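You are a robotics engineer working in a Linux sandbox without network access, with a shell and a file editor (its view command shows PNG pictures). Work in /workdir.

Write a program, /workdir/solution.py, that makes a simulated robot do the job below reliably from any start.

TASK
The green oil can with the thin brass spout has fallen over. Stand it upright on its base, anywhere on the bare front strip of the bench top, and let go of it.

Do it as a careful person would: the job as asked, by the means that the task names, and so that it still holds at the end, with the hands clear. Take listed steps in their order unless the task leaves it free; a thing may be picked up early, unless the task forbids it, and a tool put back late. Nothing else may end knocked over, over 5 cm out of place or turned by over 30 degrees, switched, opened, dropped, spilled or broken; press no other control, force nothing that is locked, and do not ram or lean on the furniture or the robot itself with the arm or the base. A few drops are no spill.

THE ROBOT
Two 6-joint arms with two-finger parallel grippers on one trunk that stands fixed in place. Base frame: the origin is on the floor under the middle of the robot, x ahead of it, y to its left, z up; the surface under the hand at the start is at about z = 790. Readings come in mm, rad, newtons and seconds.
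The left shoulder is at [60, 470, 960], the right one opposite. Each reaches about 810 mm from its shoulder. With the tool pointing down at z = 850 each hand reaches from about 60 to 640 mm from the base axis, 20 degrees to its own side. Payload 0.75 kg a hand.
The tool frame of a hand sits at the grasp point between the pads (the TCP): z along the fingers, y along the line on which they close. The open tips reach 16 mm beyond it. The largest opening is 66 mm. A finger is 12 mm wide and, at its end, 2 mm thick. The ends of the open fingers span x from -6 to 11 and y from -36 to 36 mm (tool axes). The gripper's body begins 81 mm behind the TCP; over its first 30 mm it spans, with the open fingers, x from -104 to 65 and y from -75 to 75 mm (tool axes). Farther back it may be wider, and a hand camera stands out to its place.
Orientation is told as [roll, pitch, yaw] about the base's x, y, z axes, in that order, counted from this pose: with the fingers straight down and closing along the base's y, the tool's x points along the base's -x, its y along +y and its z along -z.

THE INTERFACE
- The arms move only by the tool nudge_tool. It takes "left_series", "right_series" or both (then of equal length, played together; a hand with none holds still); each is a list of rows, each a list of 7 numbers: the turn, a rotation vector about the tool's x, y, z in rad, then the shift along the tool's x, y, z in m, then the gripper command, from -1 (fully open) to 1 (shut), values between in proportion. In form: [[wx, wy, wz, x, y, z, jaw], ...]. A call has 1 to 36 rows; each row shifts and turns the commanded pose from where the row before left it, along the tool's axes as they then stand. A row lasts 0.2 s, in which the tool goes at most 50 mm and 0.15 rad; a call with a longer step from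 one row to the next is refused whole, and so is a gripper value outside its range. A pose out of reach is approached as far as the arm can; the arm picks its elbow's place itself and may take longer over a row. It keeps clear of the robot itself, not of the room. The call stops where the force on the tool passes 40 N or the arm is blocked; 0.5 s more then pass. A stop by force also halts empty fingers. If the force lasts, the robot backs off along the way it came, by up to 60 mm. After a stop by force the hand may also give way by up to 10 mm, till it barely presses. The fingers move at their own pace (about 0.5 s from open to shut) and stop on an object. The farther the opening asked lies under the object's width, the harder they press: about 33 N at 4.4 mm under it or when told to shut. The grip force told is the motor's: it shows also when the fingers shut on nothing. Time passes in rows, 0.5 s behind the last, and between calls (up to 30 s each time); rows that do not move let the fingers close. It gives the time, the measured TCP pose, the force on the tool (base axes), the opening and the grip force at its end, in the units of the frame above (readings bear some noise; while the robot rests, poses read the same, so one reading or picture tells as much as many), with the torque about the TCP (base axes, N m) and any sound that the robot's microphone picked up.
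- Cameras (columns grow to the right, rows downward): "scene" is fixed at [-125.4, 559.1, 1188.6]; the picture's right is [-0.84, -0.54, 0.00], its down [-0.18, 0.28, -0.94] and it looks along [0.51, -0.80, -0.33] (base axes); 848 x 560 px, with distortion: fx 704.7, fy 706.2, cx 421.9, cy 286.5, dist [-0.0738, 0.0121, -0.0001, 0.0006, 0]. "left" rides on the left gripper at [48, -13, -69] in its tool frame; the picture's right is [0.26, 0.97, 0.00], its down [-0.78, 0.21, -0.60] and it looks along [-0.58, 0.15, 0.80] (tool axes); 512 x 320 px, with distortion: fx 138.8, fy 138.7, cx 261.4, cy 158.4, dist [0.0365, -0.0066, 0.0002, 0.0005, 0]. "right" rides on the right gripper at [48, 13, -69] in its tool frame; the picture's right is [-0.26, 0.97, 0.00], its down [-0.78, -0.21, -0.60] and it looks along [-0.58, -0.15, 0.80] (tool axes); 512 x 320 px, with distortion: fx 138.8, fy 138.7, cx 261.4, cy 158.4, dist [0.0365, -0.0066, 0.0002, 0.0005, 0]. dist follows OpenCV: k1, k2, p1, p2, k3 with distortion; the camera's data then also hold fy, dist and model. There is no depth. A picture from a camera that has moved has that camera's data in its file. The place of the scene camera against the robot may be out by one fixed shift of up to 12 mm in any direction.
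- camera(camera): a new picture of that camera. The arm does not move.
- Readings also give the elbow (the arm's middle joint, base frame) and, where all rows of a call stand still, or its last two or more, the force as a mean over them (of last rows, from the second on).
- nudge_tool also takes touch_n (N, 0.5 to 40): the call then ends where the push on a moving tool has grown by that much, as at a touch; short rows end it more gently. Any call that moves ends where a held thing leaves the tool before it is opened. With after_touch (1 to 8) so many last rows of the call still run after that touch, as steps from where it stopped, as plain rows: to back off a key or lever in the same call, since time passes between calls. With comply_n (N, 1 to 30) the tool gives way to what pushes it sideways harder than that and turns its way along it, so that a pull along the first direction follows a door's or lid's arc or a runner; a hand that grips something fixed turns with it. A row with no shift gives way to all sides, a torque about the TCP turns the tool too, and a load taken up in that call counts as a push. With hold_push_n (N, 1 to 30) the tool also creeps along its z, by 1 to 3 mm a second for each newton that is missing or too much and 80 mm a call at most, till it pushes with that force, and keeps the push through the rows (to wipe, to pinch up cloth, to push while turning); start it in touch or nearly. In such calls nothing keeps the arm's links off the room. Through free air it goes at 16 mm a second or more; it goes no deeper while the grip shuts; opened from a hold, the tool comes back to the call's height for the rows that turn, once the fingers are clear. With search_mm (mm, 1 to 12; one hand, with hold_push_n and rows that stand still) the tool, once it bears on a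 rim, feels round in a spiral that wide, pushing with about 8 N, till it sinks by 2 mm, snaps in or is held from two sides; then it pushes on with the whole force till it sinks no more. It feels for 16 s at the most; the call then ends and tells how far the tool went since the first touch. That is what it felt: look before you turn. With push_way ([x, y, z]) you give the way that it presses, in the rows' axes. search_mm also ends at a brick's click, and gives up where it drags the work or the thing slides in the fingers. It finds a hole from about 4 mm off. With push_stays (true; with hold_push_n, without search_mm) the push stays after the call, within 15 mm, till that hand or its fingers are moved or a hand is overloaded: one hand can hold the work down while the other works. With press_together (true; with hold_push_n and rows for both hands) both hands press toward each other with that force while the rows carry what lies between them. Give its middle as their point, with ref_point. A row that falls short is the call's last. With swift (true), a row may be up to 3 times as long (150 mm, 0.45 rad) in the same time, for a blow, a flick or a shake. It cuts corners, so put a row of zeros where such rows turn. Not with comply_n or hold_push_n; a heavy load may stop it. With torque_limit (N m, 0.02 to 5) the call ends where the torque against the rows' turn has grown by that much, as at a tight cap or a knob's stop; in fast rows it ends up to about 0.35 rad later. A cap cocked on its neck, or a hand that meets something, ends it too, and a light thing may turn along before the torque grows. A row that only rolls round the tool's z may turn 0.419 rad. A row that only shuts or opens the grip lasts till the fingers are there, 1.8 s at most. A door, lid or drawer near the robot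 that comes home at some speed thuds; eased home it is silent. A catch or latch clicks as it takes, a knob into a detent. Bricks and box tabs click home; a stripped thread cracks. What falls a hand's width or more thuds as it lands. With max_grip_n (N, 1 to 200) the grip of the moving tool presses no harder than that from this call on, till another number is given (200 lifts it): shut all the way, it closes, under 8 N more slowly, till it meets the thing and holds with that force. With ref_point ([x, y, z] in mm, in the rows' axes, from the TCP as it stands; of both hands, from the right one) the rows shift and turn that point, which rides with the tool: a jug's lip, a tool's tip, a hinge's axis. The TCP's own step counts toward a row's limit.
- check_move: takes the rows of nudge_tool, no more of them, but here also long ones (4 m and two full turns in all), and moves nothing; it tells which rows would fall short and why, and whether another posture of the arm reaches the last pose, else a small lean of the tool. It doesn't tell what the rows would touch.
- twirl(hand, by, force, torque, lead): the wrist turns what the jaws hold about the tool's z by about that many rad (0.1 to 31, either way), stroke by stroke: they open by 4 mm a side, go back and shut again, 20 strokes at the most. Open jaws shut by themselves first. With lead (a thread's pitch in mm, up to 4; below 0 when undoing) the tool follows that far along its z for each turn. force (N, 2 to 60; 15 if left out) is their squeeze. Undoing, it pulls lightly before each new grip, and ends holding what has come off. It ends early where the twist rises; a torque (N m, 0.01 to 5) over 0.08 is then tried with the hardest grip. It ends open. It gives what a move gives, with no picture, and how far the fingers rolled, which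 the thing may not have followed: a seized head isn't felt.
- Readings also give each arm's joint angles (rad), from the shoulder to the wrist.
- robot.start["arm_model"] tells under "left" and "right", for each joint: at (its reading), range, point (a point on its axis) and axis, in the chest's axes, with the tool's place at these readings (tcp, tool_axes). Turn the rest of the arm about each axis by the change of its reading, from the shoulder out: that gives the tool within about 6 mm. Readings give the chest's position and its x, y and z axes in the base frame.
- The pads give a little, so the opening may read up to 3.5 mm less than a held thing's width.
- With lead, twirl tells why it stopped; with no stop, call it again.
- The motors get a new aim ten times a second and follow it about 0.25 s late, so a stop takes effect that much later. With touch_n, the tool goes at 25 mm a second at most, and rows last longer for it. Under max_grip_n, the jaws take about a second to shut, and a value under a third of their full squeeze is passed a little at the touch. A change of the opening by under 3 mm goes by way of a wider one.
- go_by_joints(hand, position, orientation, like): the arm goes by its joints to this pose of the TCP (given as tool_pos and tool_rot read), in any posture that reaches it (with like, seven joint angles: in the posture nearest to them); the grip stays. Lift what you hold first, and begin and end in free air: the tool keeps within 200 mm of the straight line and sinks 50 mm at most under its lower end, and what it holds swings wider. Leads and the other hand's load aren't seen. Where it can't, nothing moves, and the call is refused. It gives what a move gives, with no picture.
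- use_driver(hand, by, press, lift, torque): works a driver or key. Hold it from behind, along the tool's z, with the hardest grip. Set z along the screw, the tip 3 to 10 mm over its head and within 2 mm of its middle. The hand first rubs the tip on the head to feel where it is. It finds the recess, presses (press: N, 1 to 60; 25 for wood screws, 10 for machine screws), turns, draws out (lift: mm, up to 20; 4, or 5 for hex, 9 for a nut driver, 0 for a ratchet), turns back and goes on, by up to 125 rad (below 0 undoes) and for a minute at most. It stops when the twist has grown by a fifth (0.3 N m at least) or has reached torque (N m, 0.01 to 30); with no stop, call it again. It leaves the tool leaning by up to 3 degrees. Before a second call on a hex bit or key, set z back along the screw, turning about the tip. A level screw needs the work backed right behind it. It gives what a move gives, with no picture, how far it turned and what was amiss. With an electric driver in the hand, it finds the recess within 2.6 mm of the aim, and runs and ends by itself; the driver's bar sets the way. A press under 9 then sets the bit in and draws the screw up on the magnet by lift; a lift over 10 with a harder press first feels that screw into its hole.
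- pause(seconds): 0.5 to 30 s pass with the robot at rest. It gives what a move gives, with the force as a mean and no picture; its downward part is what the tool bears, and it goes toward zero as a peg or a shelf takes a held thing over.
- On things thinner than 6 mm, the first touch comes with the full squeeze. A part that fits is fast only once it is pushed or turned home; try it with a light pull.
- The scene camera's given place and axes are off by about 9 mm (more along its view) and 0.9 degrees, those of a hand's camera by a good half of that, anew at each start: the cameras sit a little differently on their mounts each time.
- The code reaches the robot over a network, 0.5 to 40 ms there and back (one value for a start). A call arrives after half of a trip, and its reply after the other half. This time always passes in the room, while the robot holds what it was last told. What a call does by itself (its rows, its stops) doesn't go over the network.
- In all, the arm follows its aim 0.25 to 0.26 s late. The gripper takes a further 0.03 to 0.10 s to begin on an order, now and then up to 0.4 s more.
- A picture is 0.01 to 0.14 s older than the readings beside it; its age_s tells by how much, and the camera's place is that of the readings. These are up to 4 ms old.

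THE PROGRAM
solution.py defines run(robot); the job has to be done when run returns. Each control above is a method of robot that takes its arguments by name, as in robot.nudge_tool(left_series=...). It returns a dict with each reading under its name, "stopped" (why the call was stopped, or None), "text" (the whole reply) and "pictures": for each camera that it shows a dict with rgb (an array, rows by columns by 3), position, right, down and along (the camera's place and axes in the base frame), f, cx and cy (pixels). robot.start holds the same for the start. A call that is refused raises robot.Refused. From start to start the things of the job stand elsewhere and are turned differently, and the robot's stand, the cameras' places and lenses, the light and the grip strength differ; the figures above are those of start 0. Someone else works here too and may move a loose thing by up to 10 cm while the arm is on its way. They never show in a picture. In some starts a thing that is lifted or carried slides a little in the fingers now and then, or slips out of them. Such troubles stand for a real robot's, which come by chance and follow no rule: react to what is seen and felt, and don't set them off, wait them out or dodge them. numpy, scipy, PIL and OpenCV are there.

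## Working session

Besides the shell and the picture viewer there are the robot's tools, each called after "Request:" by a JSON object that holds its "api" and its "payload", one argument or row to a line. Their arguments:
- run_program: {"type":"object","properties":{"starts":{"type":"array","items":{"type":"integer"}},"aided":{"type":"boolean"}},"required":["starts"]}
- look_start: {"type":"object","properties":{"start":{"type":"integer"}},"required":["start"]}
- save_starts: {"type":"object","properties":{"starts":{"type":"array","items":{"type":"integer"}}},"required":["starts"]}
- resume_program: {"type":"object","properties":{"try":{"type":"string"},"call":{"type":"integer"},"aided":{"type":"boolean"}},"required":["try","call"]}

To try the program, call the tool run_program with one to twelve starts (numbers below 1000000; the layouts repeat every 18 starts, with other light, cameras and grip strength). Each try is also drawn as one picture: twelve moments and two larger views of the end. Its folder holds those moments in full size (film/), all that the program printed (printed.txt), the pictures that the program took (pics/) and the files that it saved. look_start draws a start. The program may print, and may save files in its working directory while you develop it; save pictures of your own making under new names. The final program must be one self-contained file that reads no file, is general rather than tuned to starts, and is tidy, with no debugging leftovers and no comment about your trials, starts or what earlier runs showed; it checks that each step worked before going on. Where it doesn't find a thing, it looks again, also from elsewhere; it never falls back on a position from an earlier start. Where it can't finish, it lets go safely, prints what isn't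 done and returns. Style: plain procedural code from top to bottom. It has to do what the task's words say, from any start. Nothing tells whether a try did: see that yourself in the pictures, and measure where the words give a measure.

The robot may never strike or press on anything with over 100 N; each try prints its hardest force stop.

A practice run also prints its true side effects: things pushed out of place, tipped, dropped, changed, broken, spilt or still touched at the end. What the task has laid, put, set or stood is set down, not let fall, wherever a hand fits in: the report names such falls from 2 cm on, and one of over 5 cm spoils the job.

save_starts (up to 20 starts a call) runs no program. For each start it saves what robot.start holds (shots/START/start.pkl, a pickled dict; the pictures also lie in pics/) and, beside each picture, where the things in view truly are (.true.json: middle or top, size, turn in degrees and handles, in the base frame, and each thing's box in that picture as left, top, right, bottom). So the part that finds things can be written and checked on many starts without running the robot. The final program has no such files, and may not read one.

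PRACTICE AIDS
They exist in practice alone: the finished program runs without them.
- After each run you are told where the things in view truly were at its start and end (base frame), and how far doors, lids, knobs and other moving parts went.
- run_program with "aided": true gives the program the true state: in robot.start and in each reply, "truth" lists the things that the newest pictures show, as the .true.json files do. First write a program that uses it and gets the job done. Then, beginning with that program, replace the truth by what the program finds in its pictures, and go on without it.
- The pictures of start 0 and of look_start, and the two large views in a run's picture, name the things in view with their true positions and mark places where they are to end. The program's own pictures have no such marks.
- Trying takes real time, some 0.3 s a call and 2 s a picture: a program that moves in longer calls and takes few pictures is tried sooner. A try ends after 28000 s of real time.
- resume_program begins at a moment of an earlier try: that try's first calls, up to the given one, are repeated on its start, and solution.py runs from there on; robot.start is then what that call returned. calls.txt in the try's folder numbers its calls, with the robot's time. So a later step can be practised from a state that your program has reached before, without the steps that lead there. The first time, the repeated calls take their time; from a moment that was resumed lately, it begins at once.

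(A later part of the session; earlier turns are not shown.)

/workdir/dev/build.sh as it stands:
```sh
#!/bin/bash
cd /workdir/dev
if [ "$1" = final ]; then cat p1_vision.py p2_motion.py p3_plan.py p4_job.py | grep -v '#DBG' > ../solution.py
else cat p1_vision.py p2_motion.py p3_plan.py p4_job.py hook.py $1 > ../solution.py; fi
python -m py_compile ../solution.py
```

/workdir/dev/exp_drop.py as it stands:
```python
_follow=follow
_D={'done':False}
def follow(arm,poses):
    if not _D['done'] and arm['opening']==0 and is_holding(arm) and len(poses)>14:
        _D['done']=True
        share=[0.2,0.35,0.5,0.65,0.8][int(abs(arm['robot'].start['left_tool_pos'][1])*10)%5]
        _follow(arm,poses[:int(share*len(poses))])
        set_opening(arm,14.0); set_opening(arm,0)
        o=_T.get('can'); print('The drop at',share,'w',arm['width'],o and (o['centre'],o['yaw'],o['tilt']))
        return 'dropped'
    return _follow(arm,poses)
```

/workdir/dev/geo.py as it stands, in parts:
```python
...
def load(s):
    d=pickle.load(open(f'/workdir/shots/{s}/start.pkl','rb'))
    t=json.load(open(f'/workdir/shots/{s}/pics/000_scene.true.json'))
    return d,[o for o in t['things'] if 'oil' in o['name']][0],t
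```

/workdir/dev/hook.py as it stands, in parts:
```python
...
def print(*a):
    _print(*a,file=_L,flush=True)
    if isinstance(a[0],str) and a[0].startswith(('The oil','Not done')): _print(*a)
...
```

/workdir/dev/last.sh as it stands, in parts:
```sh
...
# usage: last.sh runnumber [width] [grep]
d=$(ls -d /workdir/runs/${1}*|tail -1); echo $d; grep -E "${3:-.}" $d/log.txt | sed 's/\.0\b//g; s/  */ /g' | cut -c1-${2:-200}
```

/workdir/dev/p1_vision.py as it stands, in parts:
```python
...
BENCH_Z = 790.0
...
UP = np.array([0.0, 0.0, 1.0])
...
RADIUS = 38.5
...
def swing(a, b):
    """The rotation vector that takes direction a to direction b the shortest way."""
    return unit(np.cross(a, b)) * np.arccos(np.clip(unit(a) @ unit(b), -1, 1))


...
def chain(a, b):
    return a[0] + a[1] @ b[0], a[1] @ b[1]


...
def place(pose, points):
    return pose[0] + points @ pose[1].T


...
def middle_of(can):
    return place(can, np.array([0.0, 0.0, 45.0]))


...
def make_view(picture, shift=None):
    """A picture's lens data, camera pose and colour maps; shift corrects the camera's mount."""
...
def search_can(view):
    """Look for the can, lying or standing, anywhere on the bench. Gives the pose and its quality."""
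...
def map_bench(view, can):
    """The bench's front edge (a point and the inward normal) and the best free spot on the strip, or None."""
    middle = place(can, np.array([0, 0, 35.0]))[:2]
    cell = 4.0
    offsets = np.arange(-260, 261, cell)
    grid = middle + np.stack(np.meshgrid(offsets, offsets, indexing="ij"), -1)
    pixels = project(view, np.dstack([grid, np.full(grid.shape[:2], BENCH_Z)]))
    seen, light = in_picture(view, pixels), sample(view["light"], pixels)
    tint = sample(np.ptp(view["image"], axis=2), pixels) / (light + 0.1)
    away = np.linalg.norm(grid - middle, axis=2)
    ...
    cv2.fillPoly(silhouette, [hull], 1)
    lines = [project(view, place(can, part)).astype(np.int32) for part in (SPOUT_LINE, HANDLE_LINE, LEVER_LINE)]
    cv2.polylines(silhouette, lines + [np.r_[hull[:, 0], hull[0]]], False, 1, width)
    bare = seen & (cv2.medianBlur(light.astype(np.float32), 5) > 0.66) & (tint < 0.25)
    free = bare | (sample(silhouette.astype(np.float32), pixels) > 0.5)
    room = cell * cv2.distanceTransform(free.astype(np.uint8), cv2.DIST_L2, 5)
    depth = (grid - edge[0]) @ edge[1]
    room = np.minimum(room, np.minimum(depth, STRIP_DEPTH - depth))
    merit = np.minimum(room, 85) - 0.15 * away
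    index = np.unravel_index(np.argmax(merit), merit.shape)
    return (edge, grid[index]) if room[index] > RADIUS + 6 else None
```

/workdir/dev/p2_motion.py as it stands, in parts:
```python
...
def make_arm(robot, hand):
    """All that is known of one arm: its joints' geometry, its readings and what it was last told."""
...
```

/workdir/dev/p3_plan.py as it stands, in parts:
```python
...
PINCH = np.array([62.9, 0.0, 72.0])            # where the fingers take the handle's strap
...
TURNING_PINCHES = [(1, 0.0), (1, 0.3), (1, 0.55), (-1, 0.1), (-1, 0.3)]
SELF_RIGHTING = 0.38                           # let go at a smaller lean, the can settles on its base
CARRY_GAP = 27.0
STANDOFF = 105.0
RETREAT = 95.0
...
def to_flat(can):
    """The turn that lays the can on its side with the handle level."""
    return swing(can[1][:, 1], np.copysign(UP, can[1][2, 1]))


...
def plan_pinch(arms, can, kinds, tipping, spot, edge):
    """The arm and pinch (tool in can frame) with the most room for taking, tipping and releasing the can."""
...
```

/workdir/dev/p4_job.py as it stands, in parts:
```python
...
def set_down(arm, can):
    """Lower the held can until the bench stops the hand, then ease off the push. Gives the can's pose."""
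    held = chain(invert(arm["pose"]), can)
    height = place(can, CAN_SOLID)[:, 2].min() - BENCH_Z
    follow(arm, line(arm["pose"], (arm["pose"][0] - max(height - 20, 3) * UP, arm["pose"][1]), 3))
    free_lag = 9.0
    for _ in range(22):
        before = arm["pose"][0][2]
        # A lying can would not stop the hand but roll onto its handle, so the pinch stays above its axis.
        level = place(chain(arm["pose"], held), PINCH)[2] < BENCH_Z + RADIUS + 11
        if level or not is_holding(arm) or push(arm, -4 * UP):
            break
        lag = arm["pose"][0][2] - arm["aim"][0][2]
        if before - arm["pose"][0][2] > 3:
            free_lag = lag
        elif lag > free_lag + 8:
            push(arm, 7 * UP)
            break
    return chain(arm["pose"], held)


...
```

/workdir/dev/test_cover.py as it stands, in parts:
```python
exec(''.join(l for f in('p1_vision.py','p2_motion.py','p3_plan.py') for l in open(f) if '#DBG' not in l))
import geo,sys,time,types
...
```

Request:
{"api": "run_program", "payload": {
  "starts": [0,3,4,5,8,13],
  "aided": true
}}

```text
start 0: the program ran to its end; ended at 133 s after 78 calls; force stops 0; side effects: none; picture: runs/029_start0/film.png
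truly, at the start (base frame, mm): oil can middle [292.0, 140.0, 832.0], turned -82.0 degrees; assembly bench front strip top [360.0, -130.0, 790.0], turned -90.0 degrees; marker pen middle [360.0, -90.0, 799.0], turned -90.0 degrees; cap feed button middle [540.0, -195.0, 840.0], slid to -0.0 (shut 0.0, open 4.0); spring feed button middle [540.0, -247.0, 840.0], slid to -0.0 (shut 0.0, open 4.0); test button middle [540.0, -299.0, 840.0], slid to -0.0 (shut 0.0, open 4.0); belt switch middle [603.0, -195.0, 849.0], turned to 0.0 degrees (shut -50.0, open 50.0); reset button middle [540.0, -351.0, 840.0], slid to -0.0 (shut 0.0, open 4.0); air valve middle [603.0, -259.0, 849.0], turned to 90.0 degrees (shut 0.0, open 90.0); main switch middle [603.0, -323.0, 849.0], turned to 90.0 degrees (shut 0.0, open 90.0); emergency stop middle [598.0, -403.0, 862.0], slid to 0.0 (shut 0.0, open 8.0); wide-bore cylinder body middle [547.0, -502.0, 806.0], turned -90.0 degrees; tester guard lid middle [724.0, -320.0, 849.0], turned to -0.0 degrees (shut 0.0, open 100.0); fallen cylinder cap middle [667.0, 238.0, 795.0], turned -70.0 degrees; wide-bore cylinder body middle [603.0, -501.0, 806.0], turned 51.0 degrees; narrow-bore cylinder body middle [546.0, -564.0, 806.0], turned -43.0 degrees
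truly, at the end (base frame, mm): oil can middle [321.0, 117.0, 883.0], turned -1.0 degrees; assembly bench front strip top [360.0, -130.0, 790.0], turned -90.0 degrees; marker pen middle [360.0, -90.0, 799.0], turned -90.0 degrees; fallen cylinder cap middle [667.0, 238.0, 795.0], turned -70.0 degrees; cap feed button middle [540.0, -195.0, 840.0], slid to -0.0 (shut 0.0, open 4.0); spring feed button middle [540.0, -247.0, 840.0], slid to -0.0 (shut 0.0, open 4.0); belt switch middle [603.0, -195.0, 849.0], turned to 0.0 degrees (shut -50.0, open 50.0); wide-bore cylinder body middle [773.0, 305.0, 829.0], turned -75.0 degrees; test button middle [540.0, -299.0, 840.0], slid to -0.0 (shut 0.0, open 4.0); air valve middle [603.0, -259.0, 849.0], turned to 90.0 degrees (shut 0.0, open 90.0); spring shuttle middle [805.0, 86.0, 810.0], slid to 0.0 (shut 0.0, open 69.0); reset button middle [540.0, -351.0, 840.0], slid to -0.0 (shut 0.0, open 4.0); main switch middle [603.0, -323.0, 849.0], turned to 90.0 degrees (shut 0.0, open 90.0)
truly, parts that move: cap feed button slides from 0 (shut) to 4 (open) mm: -0 at the start, -0 to -0 on the way, -0 at the end; spring feed button slides from 0 (shut) to 4 (open) mm: -0 at the start, -0 to -0 on the way, -0 at the end; test button slides from 0 (shut) to 4 (open) mm: -0 at the start, -0 to -0 on the way, -0 at the end; belt switch turns from -50 (shut) to 50 (open) degrees: 0 at the start, 0 to 0 on the way, 0 at the end; reset button slides from 0 (shut) to 4 (open) mm: -0 at the start, -0 to -0 on the way, -0 at the end; air valve turns from 0 (shut) to 90 (open) degrees: 90 at the start, 90 to 90 on the way, 90 at the end; main switch turns from 0 (shut) to 90 (open) degrees: 90 at the start, 90 to 90 on the way, 90 at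 the end; emergency stop slides from 0 (shut) to 8 (open) mm: 0 at the start, 0 to 0 on the way, 0 at the end
The oil can stands on the front strip.

start 3: the program ran to its end; ended at 112 s after 62 calls; force stops 0; side effects: none; picture: runs/029_start3/film.png
truly, at the start (base frame, mm): oil can middle [292.0, 90.0, 832.0], turned -82.0 degrees; assembly bench front strip top [360.0, -180.0, 790.0], turned -90.0 degrees; cap feed button middle [540.0, -245.0, 840.0], slid to -0.0 (shut 0.0, open 4.0); spring feed button middle [540.0, -297.0, 840.0], slid to -0.0 (shut 0.0, open 4.0); test button middle [540.0, -349.0, 840.0], slid to -0.0 (shut 0.0, open 4.0); marker pen middle [282.0, -182.0, 799.0], turned -90.0 degrees; reset button middle [540.0, -401.0, 840.0], slid to -0.0 (shut 0.0, open 4.0); belt switch middle [603.0, -245.0, 849.0], turned to 0.0 degrees (shut -50.0, open 50.0); air valve middle [603.0, -309.0, 849.0], turned to 90.0 degrees (shut 0.0, open 90.0); main switch middle [603.0, -373.0, 849.0], turned to 90.0 degrees (shut 0.0, open 90.0); emergency stop middle [598.0, -453.0, 862.0], slid to 0.0 (shut 0.0, open 8.0); tester guard lid middle [724.0, -370.0, 849.0], turned to -0.0 degrees (shut 0.0, open 100.0); wide-bore cylinder body middle [547.0, -552.0, 806.0], turned -90.0 degrees; fallen cylinder cap middle [666.0, 188.0, 795.0], turned -70.0 degrees; wide-bore cylinder body middle [603.0, -551.0, 806.0], turned 51.0 degrees
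truly, at the end (base frame, mm): oil can middle [309.0, 71.0, 883.0], turned -2.0 degrees; assembly bench front strip top [360.0, -180.0, 790.0], turned -90.0 degrees; marker pen middle [282.0, -182.0, 799.0], turned -90.0 degrees; fallen cylinder cap middle [666.0, 188.0, 795.0], turned -70.0 degrees; cap feed button middle [540.0, -245.0, 840.0], slid to -0.0 (shut 0.0, open 4.0); wide-bore cylinder body middle [772.0, 255.0, 829.0], turned -75.0 degrees; spring feed button middle [540.0, -297.0, 840.0], slid to -0.0 (shut 0.0, open 4.0); belt switch middle [603.0, -245.0, 849.0], turned to 0.0 degrees (shut -50.0, open 50.0); test button middle [540.0, -349.0, 840.0], slid to -0.0 (shut 0.0, open 4.0); spring shuttle middle [805.0, 36.0, 810.0], slid to 0.0 (shut 0.0, open 69.0); air valve middle [603.0, -309.0, 849.0], turned to 90.0 degrees (shut 0.0, open 90.0)
truly, parts that move: cap feed button slides from 0 (shut) to 4 (open) mm: -0 at the start, -0 to -0 on the way, -0 at the end; spring feed button slides from 0 (shut) to 4 (open) mm: -0 at the start, -0 to -0 on the way, -0 at the end; test button slides from 0 (shut) to 4 (open) mm: -0 at the start, -0 to -0 on the way, -0 at the end; reset button slides from 0 (shut) to 4 (open) mm: -0 at the start, -0 to -0 on the way, -0 at the end; belt switch turns from -50 (shut) to 50 (open) degrees: 0 at the start, 0 to 0 on the way, 0 at the end; air valve turns from 0 (shut) to 90 (open) degrees: 90 at the start, 90 to 90 on the way, 90 at the end; main switch turns from 0 (shut) to 90 (open) degrees: 90 at the start, 90 to 90 on the way, 90 at the end; emergency stop slides from 0 (shut) to 8 (open) mm: 0 at the start, 0 to 0 on the way, 0 at the end
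The oil can stands on the front strip.

start 4: the program ran to its end; ended at 43 s after 24 calls; force stops 0; side effects: none; picture: runs/029_start4/film.png
truly, at the start (base frame, mm): oil can middle [342.0, 140.0, 832.0], turned -82.0 degrees; assembly bench front strip top [410.0, -130.0, 790.0], turned -90.0 degrees; marker pen middle [410.0, -91.0, 799.0], turned -90.0 degrees; cap feed button middle [590.0, -195.0, 840.0], slid to -0.0 (shut 0.0, open 4.0); spring feed button middle [590.0, -247.0, 840.0], slid to -0.0 (shut 0.0, open 4.0); test button middle [590.0, -299.0, 840.0], slid to -0.0 (shut 0.0, open 4.0); belt switch middle [653.0, -195.0, 849.0], turned to 0.0 degrees (shut -50.0, open 50.0); reset button middle [590.0, -351.0, 840.0], slid to -0.0 (shut 0.0, open 4.0); air valve middle [653.0, -259.0, 849.0], turned to 90.0 degrees (shut 0.0, open 90.0); main switch middle [653.0, -323.0, 849.0], turned to 90.0 degrees (shut 0.0, open 90.0); emergency stop middle [648.0, -403.0, 862.0], slid to 0.0 (shut 0.0, open 8.0)
truly, at the end (base frame, mm): oil can middle [403.0, 126.0, 883.0], turned -63.0 degrees; assembly bench front strip top [410.0, -130.0, 790.0], turned -90.0 degrees; fallen cylinder cap middle [716.0, 238.0, 795.0], turned -70.0 degrees; marker pen middle [410.0, -91.0, 799.0], turned -90.0 degrees; test button middle [590.0, -299.0, 840.0], slid to -0.0 (shut 0.0, open 4.0); spring feed button middle [590.0, -247.0, 840.0], slid to -0.0 (shut 0.0, open 4.0); reset button middle [590.0, -351.0, 840.0], slid to -0.0 (shut 0.0, open 4.0); cap feed button middle [590.0, -195.0, 840.0], slid to -0.0 (shut 0.0, open 4.0); belt switch middle [653.0, -195.0, 849.0], turned to 0.0 degrees (shut -50.0, open 50.0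); spring shuttle middle [855.0, 86.0, 810.0], slid to 0.0 (shut 0.0, open 69.0); air valve middle [653.0, -259.0, 849.0], turned to 90.0 degrees (shut 0.0, open 90.0); main switch middle [653.0, -323.0, 849.0], turned to 90.0 degrees (shut 0.0, open 90.0); emergency stop middle [648.0, -403.0, 862.0], slid to 0.0 (shut 0.0, open 8.0)
truly, parts that move: cap feed button slides from 0 (shut) to 4 (open) mm: -0 at the start, -0 to -0 on the way, -0 at the end; spring feed button slides from 0 (shut) to 4 (open) mm: -0 at the start, -0 to -0 on the way, -0 at the end; test button slides from 0 (shut) to 4 (open) mm: -0 at the start, -0 to -0 on the way, -0 at the end; belt switch turns from -50 (shut) to 50 (open) degrees: 0 at the start, 0 to 0 on the way, 0 at the end; reset button slides from 0 (shut) to 4 (open) mm: -0 at the start, -0 to -0 on the way, -0 at the end; air valve turns from 0 (shut) to 90 (open) degrees: 90 at the start, 90 to 90 on the way, 90 at the end; main switch turns from 0 (shut) to 90 (open) degrees: 90 at the start, 90 to 90 on the way, 90 at the end; emergency stop slides from 0 (shut) to 8 (open) mm: 0 at the start, 0 to 0 on the way, 0 at the end
The oil can stands on the front strip.

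start 5: the program ran to its end; ended at 60 s after 27 calls; force stops 0; side effects: none; picture: runs/029_start5/film.png
truly, at the start (base frame, mm): oil can middle [342.0, 90.0, 832.0], turned -82.0 degrees; assembly bench front strip top [410.0, -180.0, 790.0], turned -90.0 degrees; marker pen middle [410.0, -358.0, 799.0], turned -90.0 degrees; cap feed button middle [590.0, -245.0, 840.0], slid to -0.0 (shut 0.0, open 4.0); spring feed button middle [590.0, -297.0, 840.0], slid to -0.0 (shut 0.0, open 4.0); test button middle [590.0, -349.0, 840.0], slid to -0.0 (shut 0.0, open 4.0); belt switch middle [653.0, -245.0, 849.0], turned to 0.0 degrees (shut -50.0, open 50.0); fallen cylinder cap middle [717.0, 188.0, 795.0], turned -70.0 degrees; reset button middle [590.0, -401.0, 840.0], slid to -0.0 (shut 0.0, open 4.0); air valve middle [653.0, -309.0, 849.0], turned to 90.0 degrees (shut 0.0, open 90.0)
truly, at the end (base frame, mm): oil can middle [410.0, 70.0, 883.0], turned 164.0 degrees; assembly bench front strip top [410.0, -180.0, 790.0], turned -90.0 degrees; marker pen middle [410.0, -358.0, 799.0], turned -90.0 degrees; spring feed button middle [590.0, -297.0, 840.0], slid to -0.0 (shut 0.0, open 4.0); test button middle [590.0, -349.0, 840.0], slid to -0.0 (shut 0.0, open 4.0); cap feed button middle [590.0, -245.0, 840.0], slid to -0.0 (shut 0.0, open 4.0); reset button middle [590.0, -401.0, 840.0], slid to -0.0 (shut 0.0, open 4.0); air valve middle [653.0, -309.0, 849.0], turned to 90.0 degrees (shut 0.0, open 90.0); main switch middle [653.0, -373.0, 849.0], turned to 90.0 degrees (shut 0.0, open 90.0); belt switch middle [653.0, -245.0, 849.0], turned to 0.0 degrees (shut -50.0, open 50.0); emergency stop middle [648.0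, -453.0, 862.0], slid to 0.0 (shut 0.0, open 8.0)
truly, parts that move: cap feed button slides from 0 (shut) to 4 (open) mm: -0 at the start, -0 to -0 on the way, -0 at the end; spring feed button slides from 0 (shut) to 4 (open) mm: -0 at the start, -0 to -0 on the way, -0 at the end; test button slides from 0 (shut) to 4 (open) mm: -0 at the start, -0 to -0 on the way, -0 at the end; belt switch turns from -50 (shut) to 50 (open) degrees: 0 at the start, 0 to 0 on the way, 0 at the end; reset button slides from 0 (shut) to 4 (open) mm: -0 at the start, -0 to -0 on the way, -0 at the end; air valve turns from 0 (shut) to 90 (open) degrees: 90 at the start, 90 to 90 on the way, 90 at the end; main switch turns from 0 (shut) to 90 (open) degrees: 90 at the start, 90 to 90 on the way, 90 at the end; emergency stop slides from 0 (shut) to 8 (open) mm: 0 at the start, 0 to 0 on the way, 0 at the end
The oil can stands on the front strip.

start 8: the program ran to its end; ended at 258 s after 146 calls; force stops 0; side effects: none; picture: runs/029_start8/film.png
truly, at the start (base frame, mm): oil can middle [292.0, 190.0, 832.0], turned -82.0 degrees; assembly bench front strip top [360.0, -80.0, 790.0], turned -90.0 degrees; marker pen middle [360.0, -241.0, 799.0], turned -90.0 degrees; cap feed button middle [540.0, -145.0, 840.0], slid to -0.0 (shut 0.0, open 4.0); spring feed button middle [540.0, -197.0, 840.0], slid to -0.0 (shut 0.0, open 4.0); test button middle [540.0, -249.0, 840.0], slid to -0.0 (shut 0.0, open 4.0); belt switch middle [603.0, -145.0, 849.0], turned to 0.0 degrees (shut -50.0, open 50.0); air valve middle [603.0, -209.0, 849.0], turned to 90.0 degrees (shut 0.0, open 90.0); reset button middle [540.0, -301.0, 840.0], slid to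 -0.0 (shut 0.0, open 4.0); main switch middle [603.0, -273.0, 849.0], turned to 90.0 degrees (shut 0.0, open 90.0); emergency stop middle [598.0, -353.0, 862.0], slid to 0.0 (shut 0.0, open 8.0); fallen cylinder cap middle [666.0, 288.0, 795.0], turned -70.0 degrees; tester guard lid middle [724.0, -270.0, 849.0], turned to -0.0 degrees (shut 0.0, open 100.0)
truly, at the end (base frame, mm): oil can middle [286.0, 116.0, 883.0], turned 10.0 degrees; assembly bench front strip top [360.0, -80.0, 790.0], turned -90.0 degrees; marker pen middle [360.0, -241.0, 799.0], turned -90.0 degrees; fallen cylinder cap middle [666.0, 288.0, 795.0], turned -70.0 degrees; cap feed button middle [540.0, -145.0, 840.0], slid to -0.0 (shut 0.0, open 4.0); spring feed button middle [540.0, -197.0, 840.0], slid to -0.0 (shut 0.0, open 4.0); test button middle [540.0, -249.0, 840.0], slid to -0.0 (shut 0.0, open 4.0); belt switch middle [603.0, -145.0, 849.0], turned to 0.0 degrees (shut -50.0, open 50.0); air valve middle [603.0, -209.0, 849.0], turned to 90.0 degrees (shut 0.0, open 90.0); reset button middle [540.0, -301.0, 840.0], slid to -0.0 (shut 0.0, open 4.0); wide-bore cylinder body middle [772.0, 355.0, 829.0], turned -75.0 degrees; wide piston middle [773.0, 355.0, 831.0], turned -90.0 degrees; main switch middle [603.0, -273.0, 849.0], turned to 90.0 degrees (shut 0.0, open 90.0)
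truly, parts that move: cap feed button slides from 0 (shut) to 4 (open) mm: -0 at the start, -0 to -0 on the way, -0 at the end; spring feed button slides from 0 (shut) to 4 (open) mm: -0 at the start, -0 to -0 on the way, -0 at the end; test button slides from 0 (shut) to 4 (open) mm: -0 at the start, -0 to -0 on the way, -0 at the end; belt switch turns from -50 (shut) to 50 (open) degrees: 0 at the start, 0 to 0 on the way, 0 at the end; air valve turns from 0 (shut) to 90 (open) degrees: 90 at the start, 90 to 90 on the way, 90 at the end; reset button slides from 0 (shut) to 4 (open) mm: -0 at the start, -0 to -0 on the way, -0 at the end; main switch turns from 0 (shut) to 90 (open) degrees: 90 at the start, 90 to 90 on the way, 90 at the end; emergency stop slides from 0 (shut) to 8 (open) mm: 0 at the start, 0 to 0 on the way, 0 at the end
The oil can stands on the front strip.

start 13: the program ran to its end; ended at 97 s after 61 calls; force stops 0; side effects: none; picture: runs/029_start13/film.png
truly, at the start (base frame, mm): oil can middle [347.0, 136.0, 832.0], turned -95.0 degrees; assembly bench front strip top [410.0, -130.0, 790.0], turned -90.0 degrees; marker pen middle [429.0, -106.0, 799.0], turned -95.0 degrees; cap feed button middle [590.0, -195.0, 840.0], slid to -0.0 (shut 0.0, open 4.0); spring feed button middle [590.0, -247.0, 840.0], slid to -0.0 (shut 0.0, open 4.0); test button middle [590.0, -299.0, 840.0], slid to -0.0 (shut 0.0, open 4.0); belt switch middle [653.0, -195.0, 849.0], turned to 0.0 degrees (shut -50.0, open 50.0)
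truly, at the end (base frame, mm): oil can middle [405.0, 46.0, 883.0], turned 26.0 degrees; assembly bench front strip top [410.0, -130.0, 790.0], turned -90.0 degrees; marker pen middle [429.0, -106.0, 799.0], turned -95.0 degrees; cap feed button middle [590.0, -195.0, 840.0], slid to -0.0 (shut 0.0, open 4.0); fallen cylinder cap middle [717.0, 238.0, 795.0], turned -70.0 degrees; spring feed button middle [590.0, -247.0, 840.0], slid to -0.0 (shut 0.0, open 4.0); test button middle [590.0, -299.0, 840.0], slid to -0.0 (shut 0.0, open 4.0); belt switch middle [653.0, -195.0, 849.0], turned to 0.0 degrees (shut -50.0, open 50.0); wide-bore cylinder body middle [823.0, 305.0, 829.0], turned -75.0 degrees; spring shuttle middle [855.0, 86.0, 810.0], slid to 0.0 (shut 0.0, open 69.0)
truly, parts that move: cap feed button slides from 0 (shut) to 4 (open) mm: -0 at the start, -0 to -0 on the way, -0 at the end; spring feed button slides from 0 (shut) to 4 (open) mm: -0 at the start, -0 to -0 on the way, -0 at the end; test button slides from 0 (shut) to 4 (open) mm: -0 at the start, -0 to -0 on the way, -0 at the end; belt switch turns from -50 (shut) to 50 (open) degrees: 0 at the start, 0 to 0 on the way, 0 at the end; reset button slides from 0 (shut) to 4 (open) mm: -0 at the start, -0 to -0 on the way, -0 at the end; air valve turns from 0 (shut) to 90 (open) degrees: 90 at the start, 90 to 90 on the way, 90 at the end; main switch turns from 0 (shut) to 90 (open) degrees: 90 at the start, 90 to 90 on the way, 90 at the end; emergency stop slides from 0 (shut) to 8 (open) mm: 0 at the start, 0 to 0 on the way, 0 at the end
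The oil can stands on the front strip.
```

```bash
cd /workdir/dev; for s in 0 3 4 5 13; do grep -h "The drop" ../runs/029_start$s/log.txt | sed 's/\.0\b//g'; done; grep -E "survey|^plan|swivel|fused|^end|^roll|stopped|short|thud|^The|^Not" ../runs/029_start8/log.txt | awk '/^plan/{p=$0;next}{if(p){print p;p=""};print}' | sed -E 's/ +/ /g; s/\.0\b//g; s/err=.*//; s/ p=\[.*q=\[[^]]*\]//' | cut -c1-90; grep -E "w=6[56]" ../runs/029_start8/log.txt | sed -E 's/.*\(\[/[/; s/\.0\b//g' | uniq | tr '\n' ' '
```

```text
The drop at 0.2 w 0 ([279, 105, 840], -66, 91)
The drop at 0.35 w 0 ([275, 115, 823], -102, 91)
The drop at 0.8 w 0 ([403, 126, 883], -63, 0)
The drop at 0.8 w 0 ([410, 70, 883], 164, 0)
The drop at 0.5 w 0 ([338, 46, 814], -36, 91)
survey q=0.99 mid=[343.3 166.9 824.7] tilt=88 
plan left [0.79, 0.66, -0] 57 39 [ 69. 32. 100. -46. 55. 108.]
swivel 105 tip 90
The drop at 0.2 w 0 ([278, 153, 840], -63, 91)
survey q=0.91 mid=[336.2 150.3 826.5] tilt=91 
plan right [0.96, 0.3, -0] 59 97 [59. 49. 69. 21. 34. 19.]
swivel -30 tip 21
survey q=0.97 mid=[302.4 87.3 825.3] tilt=90 
plan left [1, 0, 0.2] 47 101 [66. 46. 70. -6. 75. 67.]
swivel 0 tip 16
survey q=0.99 mid=[328.6 95.5 825.3] tilt=88 
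plan right [-0.96, 0.3, -0] 43 34 [ 70. 44. 69. -16. 60. -100.]
swivel -75 tip 95
 t=159.1 n=29 r stopped in row 19 (right hand): the held thing left the tool; the commande
survey q=0.94 mid=[282.4 99.3 827.2] tilt=91 
plan left [1, 0, 0.2] 46 101 [ 70. 39. 84. -10. 67. 57.]
swivel 15 tip 16
survey q=0.99 mid=[308.9 124.8 822.1] tilt=90 
plan left [-0.96, 0.3, -0] 48 29 [ 68. 26. 102. -21. 42. -99.]
swivel 90 tip 88
fused q=1.00 mid=[314.7 125.7 852.2] tilt=4 
end q=0.88 mid=[319.9 125. 825.5] tilt=9 
The oil can stands on the front strip.
[292, 190, 832], -82, 91, 818) [278, 153, 840], -63, 91, 799) [258, 119, 840], -94, 91, 799) [284, 130, 832], -95, 91, 818) [244, 144, 840], -110, 91, 799) [266, 159, 823], -96, 91, 838) [283, 116, 891], 11, 4, 864) [286, 116, 883], 10, 0, 850) 
```

```bash
cd /workdir/dev; awk '/swivel -30/{f=1} f&&n++<11' ../runs/029_start8/log.txt | sed -E 's/ +/ /g; s/\.0\b//g; s/ F=\[[^]]*\]//; s/ q=\[[^]]*\]//' | cut -c1-125; grep -B2 "swivel -30" ../runs/029_start8/log.txt | head -2| sed -E 's/ +/ /g; s/\.0\b//g; s/ F=\[[^]]*\]//; s/ q=\[[^]]*\]//' | cut -c1-125;  awk '/swivel -30/{exit} /^track/{l=$0} END{print l}' ../runs/029_start8/log.txt
```

```text
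swivel -30 tip 21
 t=64.6 n=9 r p=[325.2 85.4 816.8] lag=[ 3. 8.8 34.3] w=3.4/33.2 ([270, 149, 842], -63, 90, 809)
 t=66.5 n=7 r p=[328.8 93.3 843. ] lag=[ 4.3 7.2 35.6] w=3.4/32.7 ([273, 156, 870], -62, 91, 836)
 t=69.3 n=11 r p=[280.9 45.5 867.6] lag=[ 1. 5.7 29.9] w=3.4/32.6 ([258, 131, 854], -91, 86, 852)
 t=70.6 n=4 r p=[280.8 45.7 855.3] lag=[-0.4 -0.7 -4. ] w=3.4/33 ([258, 131, 841], -91, 85, 840)
 t=71.4 n=1 r p=[280.7 45.6 850.6] lag=[-0.3 -0.6 -3.3] w=3.4/33.3 ([258, 131, 836], -91, 85, 835)
 t=72.1 n=1 r p=[281.1 46.3 848.5] lag=[-0.7 -1.3 -5.2] w=3.4/33.2 ([259, 131, 836], -91, 85, 833)
 t=73.5 n=3 r p=[281.4 46.2 848.3] lag=[-1. -1.2 -5. ] w=20/0.2 ([258, 119, 840], -94, 91, 799)
 t=78 n=20 r p=[251.9 43.4 957.7] lag=[-0.8 0.7 17.8] w=20.2/0.1 ([258, 119, 840], -94, 91, 799)
 t=79.4 n=3 r p=[251.8 43.7 959. ] lag=[-0.7 0.4 16.5] w=65.7/0.1 ([258, 119, 840], -94, 91, 799)
 t=84 n=20 r p=[ 287. -288.5 1077.3] lag=[-1.4 -2. 0.8] w=65.7/0 ([258, 119, 840], -94, 91, 799)
 t=60.5 n=2 r p=[330.1 93.3 808.3] lag=[ -4.9 -3.8 -15.5] w=20.2/0.1 ([278, 153, 840], -63, 91, 799)
 t=61.8 n=3 r p=[329.9 92.5 806.1] lag=[ -4.7 -3. -13.3] w=3.4/32.3 ([278, 153, 840], -63, 91, 799)
track q=0.60 mid=[314.2 157.9 820.3] tilt=95 err=[-6.9  6.5 -1.3] [-4.  -6.9  8.3]
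```

```bash
cd /workdir/dev; python - <<'E'
def rep(f,a,b):
    s=open(f).read(); assert s.count(a)==1,(f,a,s.count(a)); open(f,'w').write(s.replace(a,b))
rep('p3_plan.py','''    """The turn that lays the can on its side with the handle level."""
    return swing(can[1][:, 1], np.copysign(UP, can[1][2, 1]))''','''    """The turn that lays the can on its side with the handle a little above level."""
    return swing(can[1] @ [LAID_RISE, np.copysign(1.0, can[1][2, 1]), 0.0], UP)''')
rep('p3_plan.py','''CARRY_GAP = 27.0
''','''LAID_RISE = 0.2                                # slope of the handle of a can that is laid on its side
CARRY_GAP = 27.0
''')
rep('p4_job.py','''        level = place(chain(arm["pose"], held), PINCH)[2] < BENCH_Z + RADIUS + 11
        if level or''','''        laid = place(chain(arm["pose"], held), PINCH)[2] < BENCH_Z + RADIUS + LAID_RISE * PINCH[0] + 6
        if laid or''')
E
sed -i 's/share=\[0.2,0.35,0.5,0.65,0.8\]/share=[0.2,0.25,0.6,0.15,0.2]/' exp_drop.py; ./build.sh exp_drop.py; head -c 900 test_cover.py
```

```text
exec(''.join(l for f in('p1_vision.py','p2_motion.py','p3_plan.py') for l in open(f) if '#DBG' not in l))
import geo,sys,time,types
d,o,t=geo.load(0);robot=types.SimpleNamespace(start=d);arms=[make_arm(robot,h) for h in('left','right')]
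x,y,e=map(float,sys.argv[1:4])
edge=np.array([e,0]),np.array([1.,0])
for rise in eval(sys.argv[4]):
  for sgn in (1,-1):
    out=[]
    for h in range(0,360,30):
        R=lying_axes(np.radians(h),sgn*np.radians(90-rise));can=np.array([x,y,828.5])-35*R[:,2],R
        sp=place(can,SPOUT_LINE)
        if sp[:,0].max()>e+250: out.append('   .  ');continue
        t0=time.time();a,g=plan_pinch(arms,can,RAISING_PINCHES,to_upright,np.array([x,y]),edge)
        if a is None:
            a,g=plan_pinch(arms,can,TURNING_PINCHES,to_flat,np.array([x,y]),edge)
            if a is not None:
                tl=chain(can,g);c2=squared_to(can,tl);sw=plan_carry(a,posture_
```

Request:
{"api": "run_program", "payload": {
  "starts": [8,5,13,4],
  "aided": true
}}

```text
start 8: the program ran to its end; ended at 136 s after 87 calls; force stops 0; side effects: none; picture: runs/030_start8/film.png
truly, at the start (base frame, mm): oil can middle [292.0, 190.0, 832.0], turned -82.0 degrees; assembly bench front strip top [360.0, -80.0, 790.0], turned -90.0 degrees; marker pen middle [360.0, -241.0, 799.0], turned -90.0 degrees; cap feed button middle [540.0, -145.0, 840.0], slid to -0.0 (shut 0.0, open 4.0); spring feed button middle [540.0, -197.0, 840.0], slid to -0.0 (shut 0.0, open 4.0); test button middle [540.0, -249.0, 840.0], slid to -0.0 (shut 0.0, open 4.0); belt switch middle [603.0, -145.0, 849.0], turned to 0.0 degrees (shut -50.0, open 50.0); air valve middle [603.0, -209.0, 849.0], turned to 90.0 degrees (shut 0.0, open 90.0); reset button middle [540.0, -301.0, 840.0], slid to -0.0 (shut 0.0, open 4.0); main switch middle [603.0, -273.0, 849.0], turned to 90.0 degrees (shut 0.0, open 90.0); emergency stop middle [598.0, -353.0, 862.0], slid to 0.0 (shut 0.0, open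 8.0); fallen cylinder cap middle [666.0, 288.0, 795.0], turned -70.0 degrees; tester guard lid middle [724.0, -270.0, 849.0], turned to -0.0 degrees (shut 0.0, open 100.0)
truly, at the end (base frame, mm): oil can middle [357.0, 210.0, 883.0], turned 29.0 degrees; assembly bench front strip top [360.0, -80.0, 790.0], turned -90.0 degrees; fallen cylinder cap middle [666.0, 288.0, 795.0], turned -70.0 degrees; cap feed button middle [540.0, -145.0, 840.0], slid to -0.0 (shut 0.0, open 4.0); spring feed button middle [540.0, -197.0, 840.0], slid to -0.0 (shut 0.0, open 4.0); belt switch middle [603.0, -145.0, 849.0], turned to 0.0 degrees (shut -50.0, open 50.0); marker pen middle [360.0, -241.0, 799.0], turned -90.0 degrees; wide-bore cylinder body middle [772.0, 355.0, 829.0], turned -75.0 degrees; test button middle [540.0, -249.0, 840.0], slid to -0.0 (shut 0.0, open 4.0); air valve middle [603.0, -209.0, 849.0], turned to 90.0 degrees (shut 0.0, open 90.0)
truly, parts that move: cap feed button slides from 0 (shut) to 4 (open) mm: -0 at the start, -0 to -0 on the way, -0 at the end; spring feed button slides from 0 (shut) to 4 (open) mm: -0 at the start, -0 to -0 on the way, -0 at the end; test button slides from 0 (shut) to 4 (open) mm: -0 at the start, -0 to -0 on the way, -0 at the end; belt switch turns from -50 (shut) to 50 (open) degrees: 0 at the start, 0 to 0 on the way, 0 at the end; air valve turns from 0 (shut) to 90 (open) degrees: 90 at the start, 90 to 90 on the way, 90 at the end; reset button slides from 0 (shut) to 4 (open) mm: -0 at the start, -0 to -0 on the way, -0 at the end; main switch turns from 0 (shut) to 90 (open) degrees: 90 at the start, 90 to 90 on the way, 90 at the end; emergency stop slides from 0 (shut) to 8 (open) mm: 0 at the start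, 0 to 0 on the way, 0 at the end
The oil can stands on the front strip.

start 5: the program ran to its end; ended at 180 s after 96 calls; force stops 0; side effects: none; picture: runs/030_start5/film.png
truly, at the start (base frame, mm): oil can middle [342.0, 90.0, 832.0], turned -82.0 degrees; assembly bench front strip top [410.0, -180.0, 790.0], turned -90.0 degrees; marker pen middle [410.0, -358.0, 799.0], turned -90.0 degrees; cap feed button middle [590.0, -245.0, 840.0], slid to -0.0 (shut 0.0, open 4.0); spring feed button middle [590.0, -297.0, 840.0], slid to -0.0 (shut 0.0, open 4.0); test button middle [590.0, -349.0, 840.0], slid to -0.0 (shut 0.0, open 4.0); belt switch middle [653.0, -245.0, 849.0], turned to 0.0 degrees (shut -50.0, open 50.0); fallen cylinder cap middle [717.0, 188.0, 795.0], turned -70.0 degrees; reset button middle [590.0, -401.0, 840.0], slid to -0.0 (shut 0.0, open 4.0); air valve middle [653.0, -309.0, 849.0], turned to 90.0 degrees (shut 0.0, open 90.0)
truly, at the end (base frame, mm): oil can middle [376.0, 94.0, 883.0], turned -13.0 degrees; assembly bench front strip top [410.0, -180.0, 790.0], turned -90.0 degrees; fallen cylinder cap middle [717.0, 188.0, 795.0], turned -70.0 degrees; marker pen middle [410.0, -358.0, 799.0], turned -90.0 degrees; wide-bore cylinder body middle [823.0, 255.0, 829.0], turned -75.0 degrees; test button middle [590.0, -349.0, 840.0], slid to -0.0 (shut 0.0, open 4.0); spring shuttle middle [855.0, 36.0, 810.0], slid to 0.0 (shut 0.0, open 69.0)
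truly, parts that move: cap feed button slides from 0 (shut) to 4 (open) mm: -0 at the start, -0 to -0 on the way, -0 at the end; spring feed button slides from 0 (shut) to 4 (open) mm: -0 at the start, -0 to -0 on the way, -0 at the end; test button slides from 0 (shut) to 4 (open) mm: -0 at the start, -0 to -0 on the way, -0 at the end; belt switch turns from -50 (shut) to 50 (open) degrees: 0 at the start, 0 to 0 on the way, 0 at the end; reset button slides from 0 (shut) to 4 (open) mm: -0 at the start, -0 to -0 on the way, -0 at the end; air valve turns from 0 (shut) to 90 (open) degrees: 90 at the start, 90 to 90 on the way, 90 at the end; main switch turns from 0 (shut) to 90 (open) degrees: 90 at the start, 90 to 90 on the way, 90 at the end; emergency stop slides from 0 (shut) to 8 (open) mm: 0 at the start, 0 to 0 on the way, 0 at the end
The oil can stands on the front strip.

start 13: the program ran to its end; ended at 75 s after 32 calls; force stops 0; side effects: oil can was dropped, not set down; picture: runs/030_start13/film.png
truly, at the start (base frame, mm): oil can middle [347.0, 136.0, 832.0], turned -95.0 degrees; assembly bench front strip top [410.0, -130.0, 790.0], turned -90.0 degrees; marker pen middle [429.0, -106.0, 799.0], turned -95.0 degrees; cap feed button middle [590.0, -195.0, 840.0], slid to -0.0 (shut 0.0, open 4.0); spring feed button middle [590.0, -247.0, 840.0], slid to -0.0 (shut 0.0, open 4.0); test button middle [590.0, -299.0, 840.0], slid to -0.0 (shut 0.0, open 4.0); belt switch middle [653.0, -195.0, 849.0], turned to 0.0 degrees (shut -50.0, open 50.0)
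truly, at the end (base frame, mm): oil can middle [350.0, 20.0, 840.0], turned -43.0 degrees; assembly bench front strip top [410.0, -130.0, 790.0], turned -90.0 degrees; marker pen middle [429.0, -106.0, 799.0], turned -95.0 degrees; reset button middle [590.0, -351.0, 840.0], slid to -0.0 (shut 0.0, open 4.0); test button middle [590.0, -299.0, 840.0], slid to -0.0 (shut 0.0, open 4.0); spring feed button middle [590.0, -247.0, 840.0], slid to -0.0 (shut 0.0, open 4.0); cap feed button middle [590.0, -195.0, 840.0], slid to -0.0 (shut 0.0, open 4.0); emergency stop middle [648.0, -403.0, 862.0], slid to 0.0 (shut 0.0, open 8.0); main switch middle [653.0, -323.0, 849.0], turned to 90.0 degrees (shut 0.0, open 90.0); wide-bore cylinder body middle [597.0, -502.0, 806.0], turned -90.0 degrees; air valve middle [653.0, -259.0, 849.0], turned to 90.0 degrees (shut 0.0, open 90.0)
truly, parts that move: cap feed button slides from 0 (shut) to 4 (open) mm: -0 at the start, -0 to -0 on the way, -0 at the end; spring feed button slides from 0 (shut) to 4 (open) mm: -0 at the start, -0 to -0 on the way, -0 at the end; test button slides from 0 (shut) to 4 (open) mm: -0 at the start, -0 to -0 on the way, -0 at the end; belt switch turns from -50 (shut) to 50 (open) degrees: 0 at the start, 0 to 0 on the way, 0 at the end; reset button slides from 0 (shut) to 4 (open) mm: -0 at the start, -0 to -0 on the way, -0 at the end; air valve turns from 0 (shut) to 90 (open) degrees: 90 at the start, 90 to 90 on the way, 90 at the end; main switch turns from 0 (shut) to 90 (open) degrees: 90 at the start, 90 to 90 on the way, 90 at the end; emergency stop slides from 0 (shut) to 8 (open) mm: 0 at the start, 0 to 0 on the way, 0 at the end
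Not done: the oil can was not seen standing on the front strip.

start 4: the program ran to its end; ended at 87 s after 53 calls; force stops 0; side effects: none; picture: runs/030_start4/film.png
truly, at the start (base frame, mm): oil can middle [342.0, 140.0, 832.0], turned -82.0 degrees; assembly bench front strip top [410.0, -130.0, 790.0], turned -90.0 degrees; marker pen middle [410.0, -91.0, 799.0], turned -90.0 degrees; cap feed button middle [590.0, -195.0, 840.0], slid to -0.0 (shut 0.0, open 4.0); spring feed button middle [590.0, -247.0, 840.0], slid to -0.0 (shut 0.0, open 4.0); test button middle [590.0, -299.0, 840.0], slid to -0.0 (shut 0.0, open 4.0); belt switch middle [653.0, -195.0, 849.0], turned to 0.0 degrees (shut -50.0, open 50.0); reset button middle [590.0, -351.0, 840.0], slid to -0.0 (shut 0.0, open 4.0); air valve middle [653.0, -259.0, 849.0], turned to 90.0 degrees (shut 0.0, open 90.0); main switch middle [653.0, -323.0, 849.0], turned to 90.0 degrees (shut 0.0, open 90.0); emergency stop middle [648.0, -403.0, 862.0], slid to 0.0 (shut 0.0, open 8.0)
truly, at the end (base frame, mm): oil can middle [396.0, 102.0, 883.0], turned 18.0 degrees; assembly bench front strip top [410.0, -130.0, 790.0], turned -90.0 degrees; marker pen middle [410.0, -91.0, 799.0], turned -90.0 degrees; fallen cylinder cap middle [716.0, 238.0, 795.0], turned -70.0 degrees; spring feed button middle [590.0, -247.0, 840.0], slid to -0.0 (shut 0.0, open 4.0); wide-bore cylinder body middle [822.0, 305.0, 829.0], turned -75.0 degrees; spring shuttle middle [855.0, 86.0, 810.0], slid to 0.0 (shut 0.0, open 69.0)
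truly, parts that move: cap feed button slides from 0 (shut) to 4 (open) mm: -0 at the start, -0 to -0 on the way, -0 at the end; spring feed button slides from 0 (shut) to 4 (open) mm: -0 at the start, -0 to -0 on the way, -0 at the end; test button slides from 0 (shut) to 4 (open) mm: -0 at the start, -0 to -0 on the way, -0 at the end; belt switch turns from -50 (shut) to 50 (open) degrees: 0 at the start, 0 to 0 on the way, 0 at the end; reset button slides from 0 (shut) to 4 (open) mm: -0 at the start, -0 to -0 on the way, -0 at the end; air valve turns from 0 (shut) to 90 (open) degrees: 90 at the start, 90 to 90 on the way, 90 at the end; main switch turns from 0 (shut) to 90 (open) degrees: 90 at the start, 90 to 90 on the way, 90 at the end; emergency stop slides from 0 (shut) to 8 (open) mm: 0 at the start, 0 to 0 on the way, 0 at the end
The oil can stands on the front strip.
```

```bash
cd /workdir/dev; for s in 13 8 5; do echo "== $s"; grep -E "survey|^bench|^plan|swivel|^roll|stopped|short|thud|^The|^Not" ../runs/030_start$s/log.txt | awk '/^plan/{p=$0;next}{if(p){print p;p=""};print}' | sed -E 's/ +/ /g; s/\.0\b//g; s/err=.*//; s/ p=\[.*q=\[[^]]*\]//; s/array//g' | if [ $s = 13 ]; then head -12; else grep -vE "^bench|survey"; fi | cut -c1-80; grep -E "w=6[56]" ../runs/030_start$s/log.txt | sed -E 's/.*\(\[/[/; s/\.0\b//g' | uniq | tr '\n' ' '; echo; done
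```

```text
== 13
survey q=0.98 mid=[406.7 117.5 823.4] tilt=91 
bench ((([292.6, 116.8]), ([1., 0.])), ([416.6, 116.8]))
plan left [0.79, 0.66, 0.16] 54 33 [ 64. 34. 98. -57. 38. 104.]
swivel 105 tip 93
The drop at 0.6 w 0 ([350, 20, 840], -43, 91)
survey q=0.89 mid=[417.4 50.6 820.7] tilt=95 
bench ((([292.2, 57.8]), ([1., 0.])), ([456.2, 169.8]))
survey q=0.91 mid=[418.2 49.9 819.5] tilt=95 
bench ((([293.1, 57.1]), ([1., 0.])), ([457.1, 169.1]))
survey q=0.89 mid=[417.8 50.1 821.1] tilt=95 
bench ((([292.6, 57.3]), ([1., 0.])), ([456.6, 169.3]))
survey q=0.94 mid=[417.7 50.5 822.3] tilt=95 
[347, 136, 832], -95, 91, 818) [350, 20, 840], -43, 91, 799) 
== 8
plan left [0.79, 0.66, -0] 56 39 [ 69. 32. 100. -47. 55. 108.]
swivel 105 tip 90
The drop at 0.2 w 0 ([285, 158, 840], -64, 91)
plan left [1, 0, 0.2] 54 98 [54. 45. 72. -4. 76. 84.]
swivel -30 tip 29
plan left [0.7, 0.8, -0] 62 39 [ 64. 26. 116. -80. 37. 133.]
swivel 105 tip 90
swivel 15 tip 6
The oil can stands on the front strip.
[292, 190, 832], -82, 91, 818) [285, 158, 840], -64, 91, 799) [347, 214, 823], -95, 91, 838) [356, 212, 901], 20, 8, 876) [357, 210, 883], 29, 0, 850) 
== 5
plan right [0.79, 0.66, -0] 59 34 [ 66. 41. 84. -47. 42. 96.]
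swivel -75 tip 94
The drop at 0.2 w 3.5 ([340, 109, 824], -98, 91)
swivel None tip 94
swivel 30 tip 15
plan right [-0.91, 0.42, -0] 42 40 [ 59. 38. 87. -17. 30. -127.]
swivel None tip 92
swivel -15 tip 10
plan left [0.79, 0.66, -0] 64 35 [ 67. 40. 83. -47. 47. 108.]
swivel 75 tip 93
The oil can stands on the front strip.
[342, 90, 832], -82, 91, 818) [340, 109, 824], -99, 91, 835) [330, 78, 832], -65, 91, 818) [334, 97, 823], -78, 91, 838) [375, 82, 900], -2, 7, 868) [376, 94, 883], -13, 0, 850) 
```

```bash
cd /workdir/dev; python - <<'E'
def rep(f,a,b):
    s=open(f).read(); assert s.count(a)==1,(f,a,s.count(a)); open(f,'w').write(s.replace(a,b))
rep('p1_vision.py','''    merit = np.minimum(room, 85) - 0.15 * away
    index = np.unravel_index(np.argmax(merit), merit.shape)
    return (edge, grid[index]) if room[index] > RADIUS + 6 else None''','''    fits = room > RADIUS + 10
    if not fits.any():
        return None
    return edge, [grid[fits][np.argmax(np.minimum(room, 85)[fits] - cost * away[fits])] for cost in (0.15, 0.6)]''')
rep('p1_vision.py','''"""The bench's front edge (a point and the inward normal) and the best free spot on the strip, or None."""''',
'''"""The bench's front edge (a point and the inward normal) and a roomy and a near free spot, or None."""''')
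E
cat > t13.py <<'E'
exec(''.join(l for f in('p1_vision.py','p2_motion.py','p3_plan.py') for l in open(f) if '#DBG' not in l))
import geo,types,glob,json
from PIL import Image
np.set_printoptions(suppress=True,precision=2)
d,o,t=geo.load(13);robot=types.SimpleNamespace(start=d);arms=[make_arm(robot,h) for h in('left','right')]
for f in sorted(glob.glob('/workdir/runs/030_start13/pics/*left.png'))[-3:]:
    p=json.load(open(f[:-4]+'.json'));p['rgb']=np.array(Image.open(f).convert('RGB'))
    v=make_view(p,arms[0]['mount']);can,q=search_can(v);edge,spots=map_bench(v,can)
    print(f[-12:],round(q,2),middle_of(can),can[1][:,2],spots)
    for s in spots+[middle_of(can)[:2]]:
        a,g=plan_pinch(arms,can,TURNING_PINCHES,to_flat,s,edge);print('  ',s,a and a['hand'])
E
python t13.py
```

```text
038_left.png 0.95 [417.1   50.67 822.62] [-0.67 -0.74 -0.09] [array([463.82, 142.02]), array([435.82,  46.02])]
   [463.82 142.02] None
   [435.82  46.02] right
   [417.1   50.67] right
039_left.png 0.94 [417.26  50.53 822.36] [-0.67 -0.73 -0.08] [array([456.  , 145.88]), array([436.  ,  45.88])]
   [456.   145.88] None
   [436.    45.88] right
   [417.26  50.53] right
043_left.png 0.94 [417.22  51.1  822.25] [-0.67 -0.74 -0.09] [array([463.92, 146.47]), array([435.92,  46.47])]
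   [463.92 146.47] None
   [435.92  46.47] right
   [417.22  51.1 ] right
```

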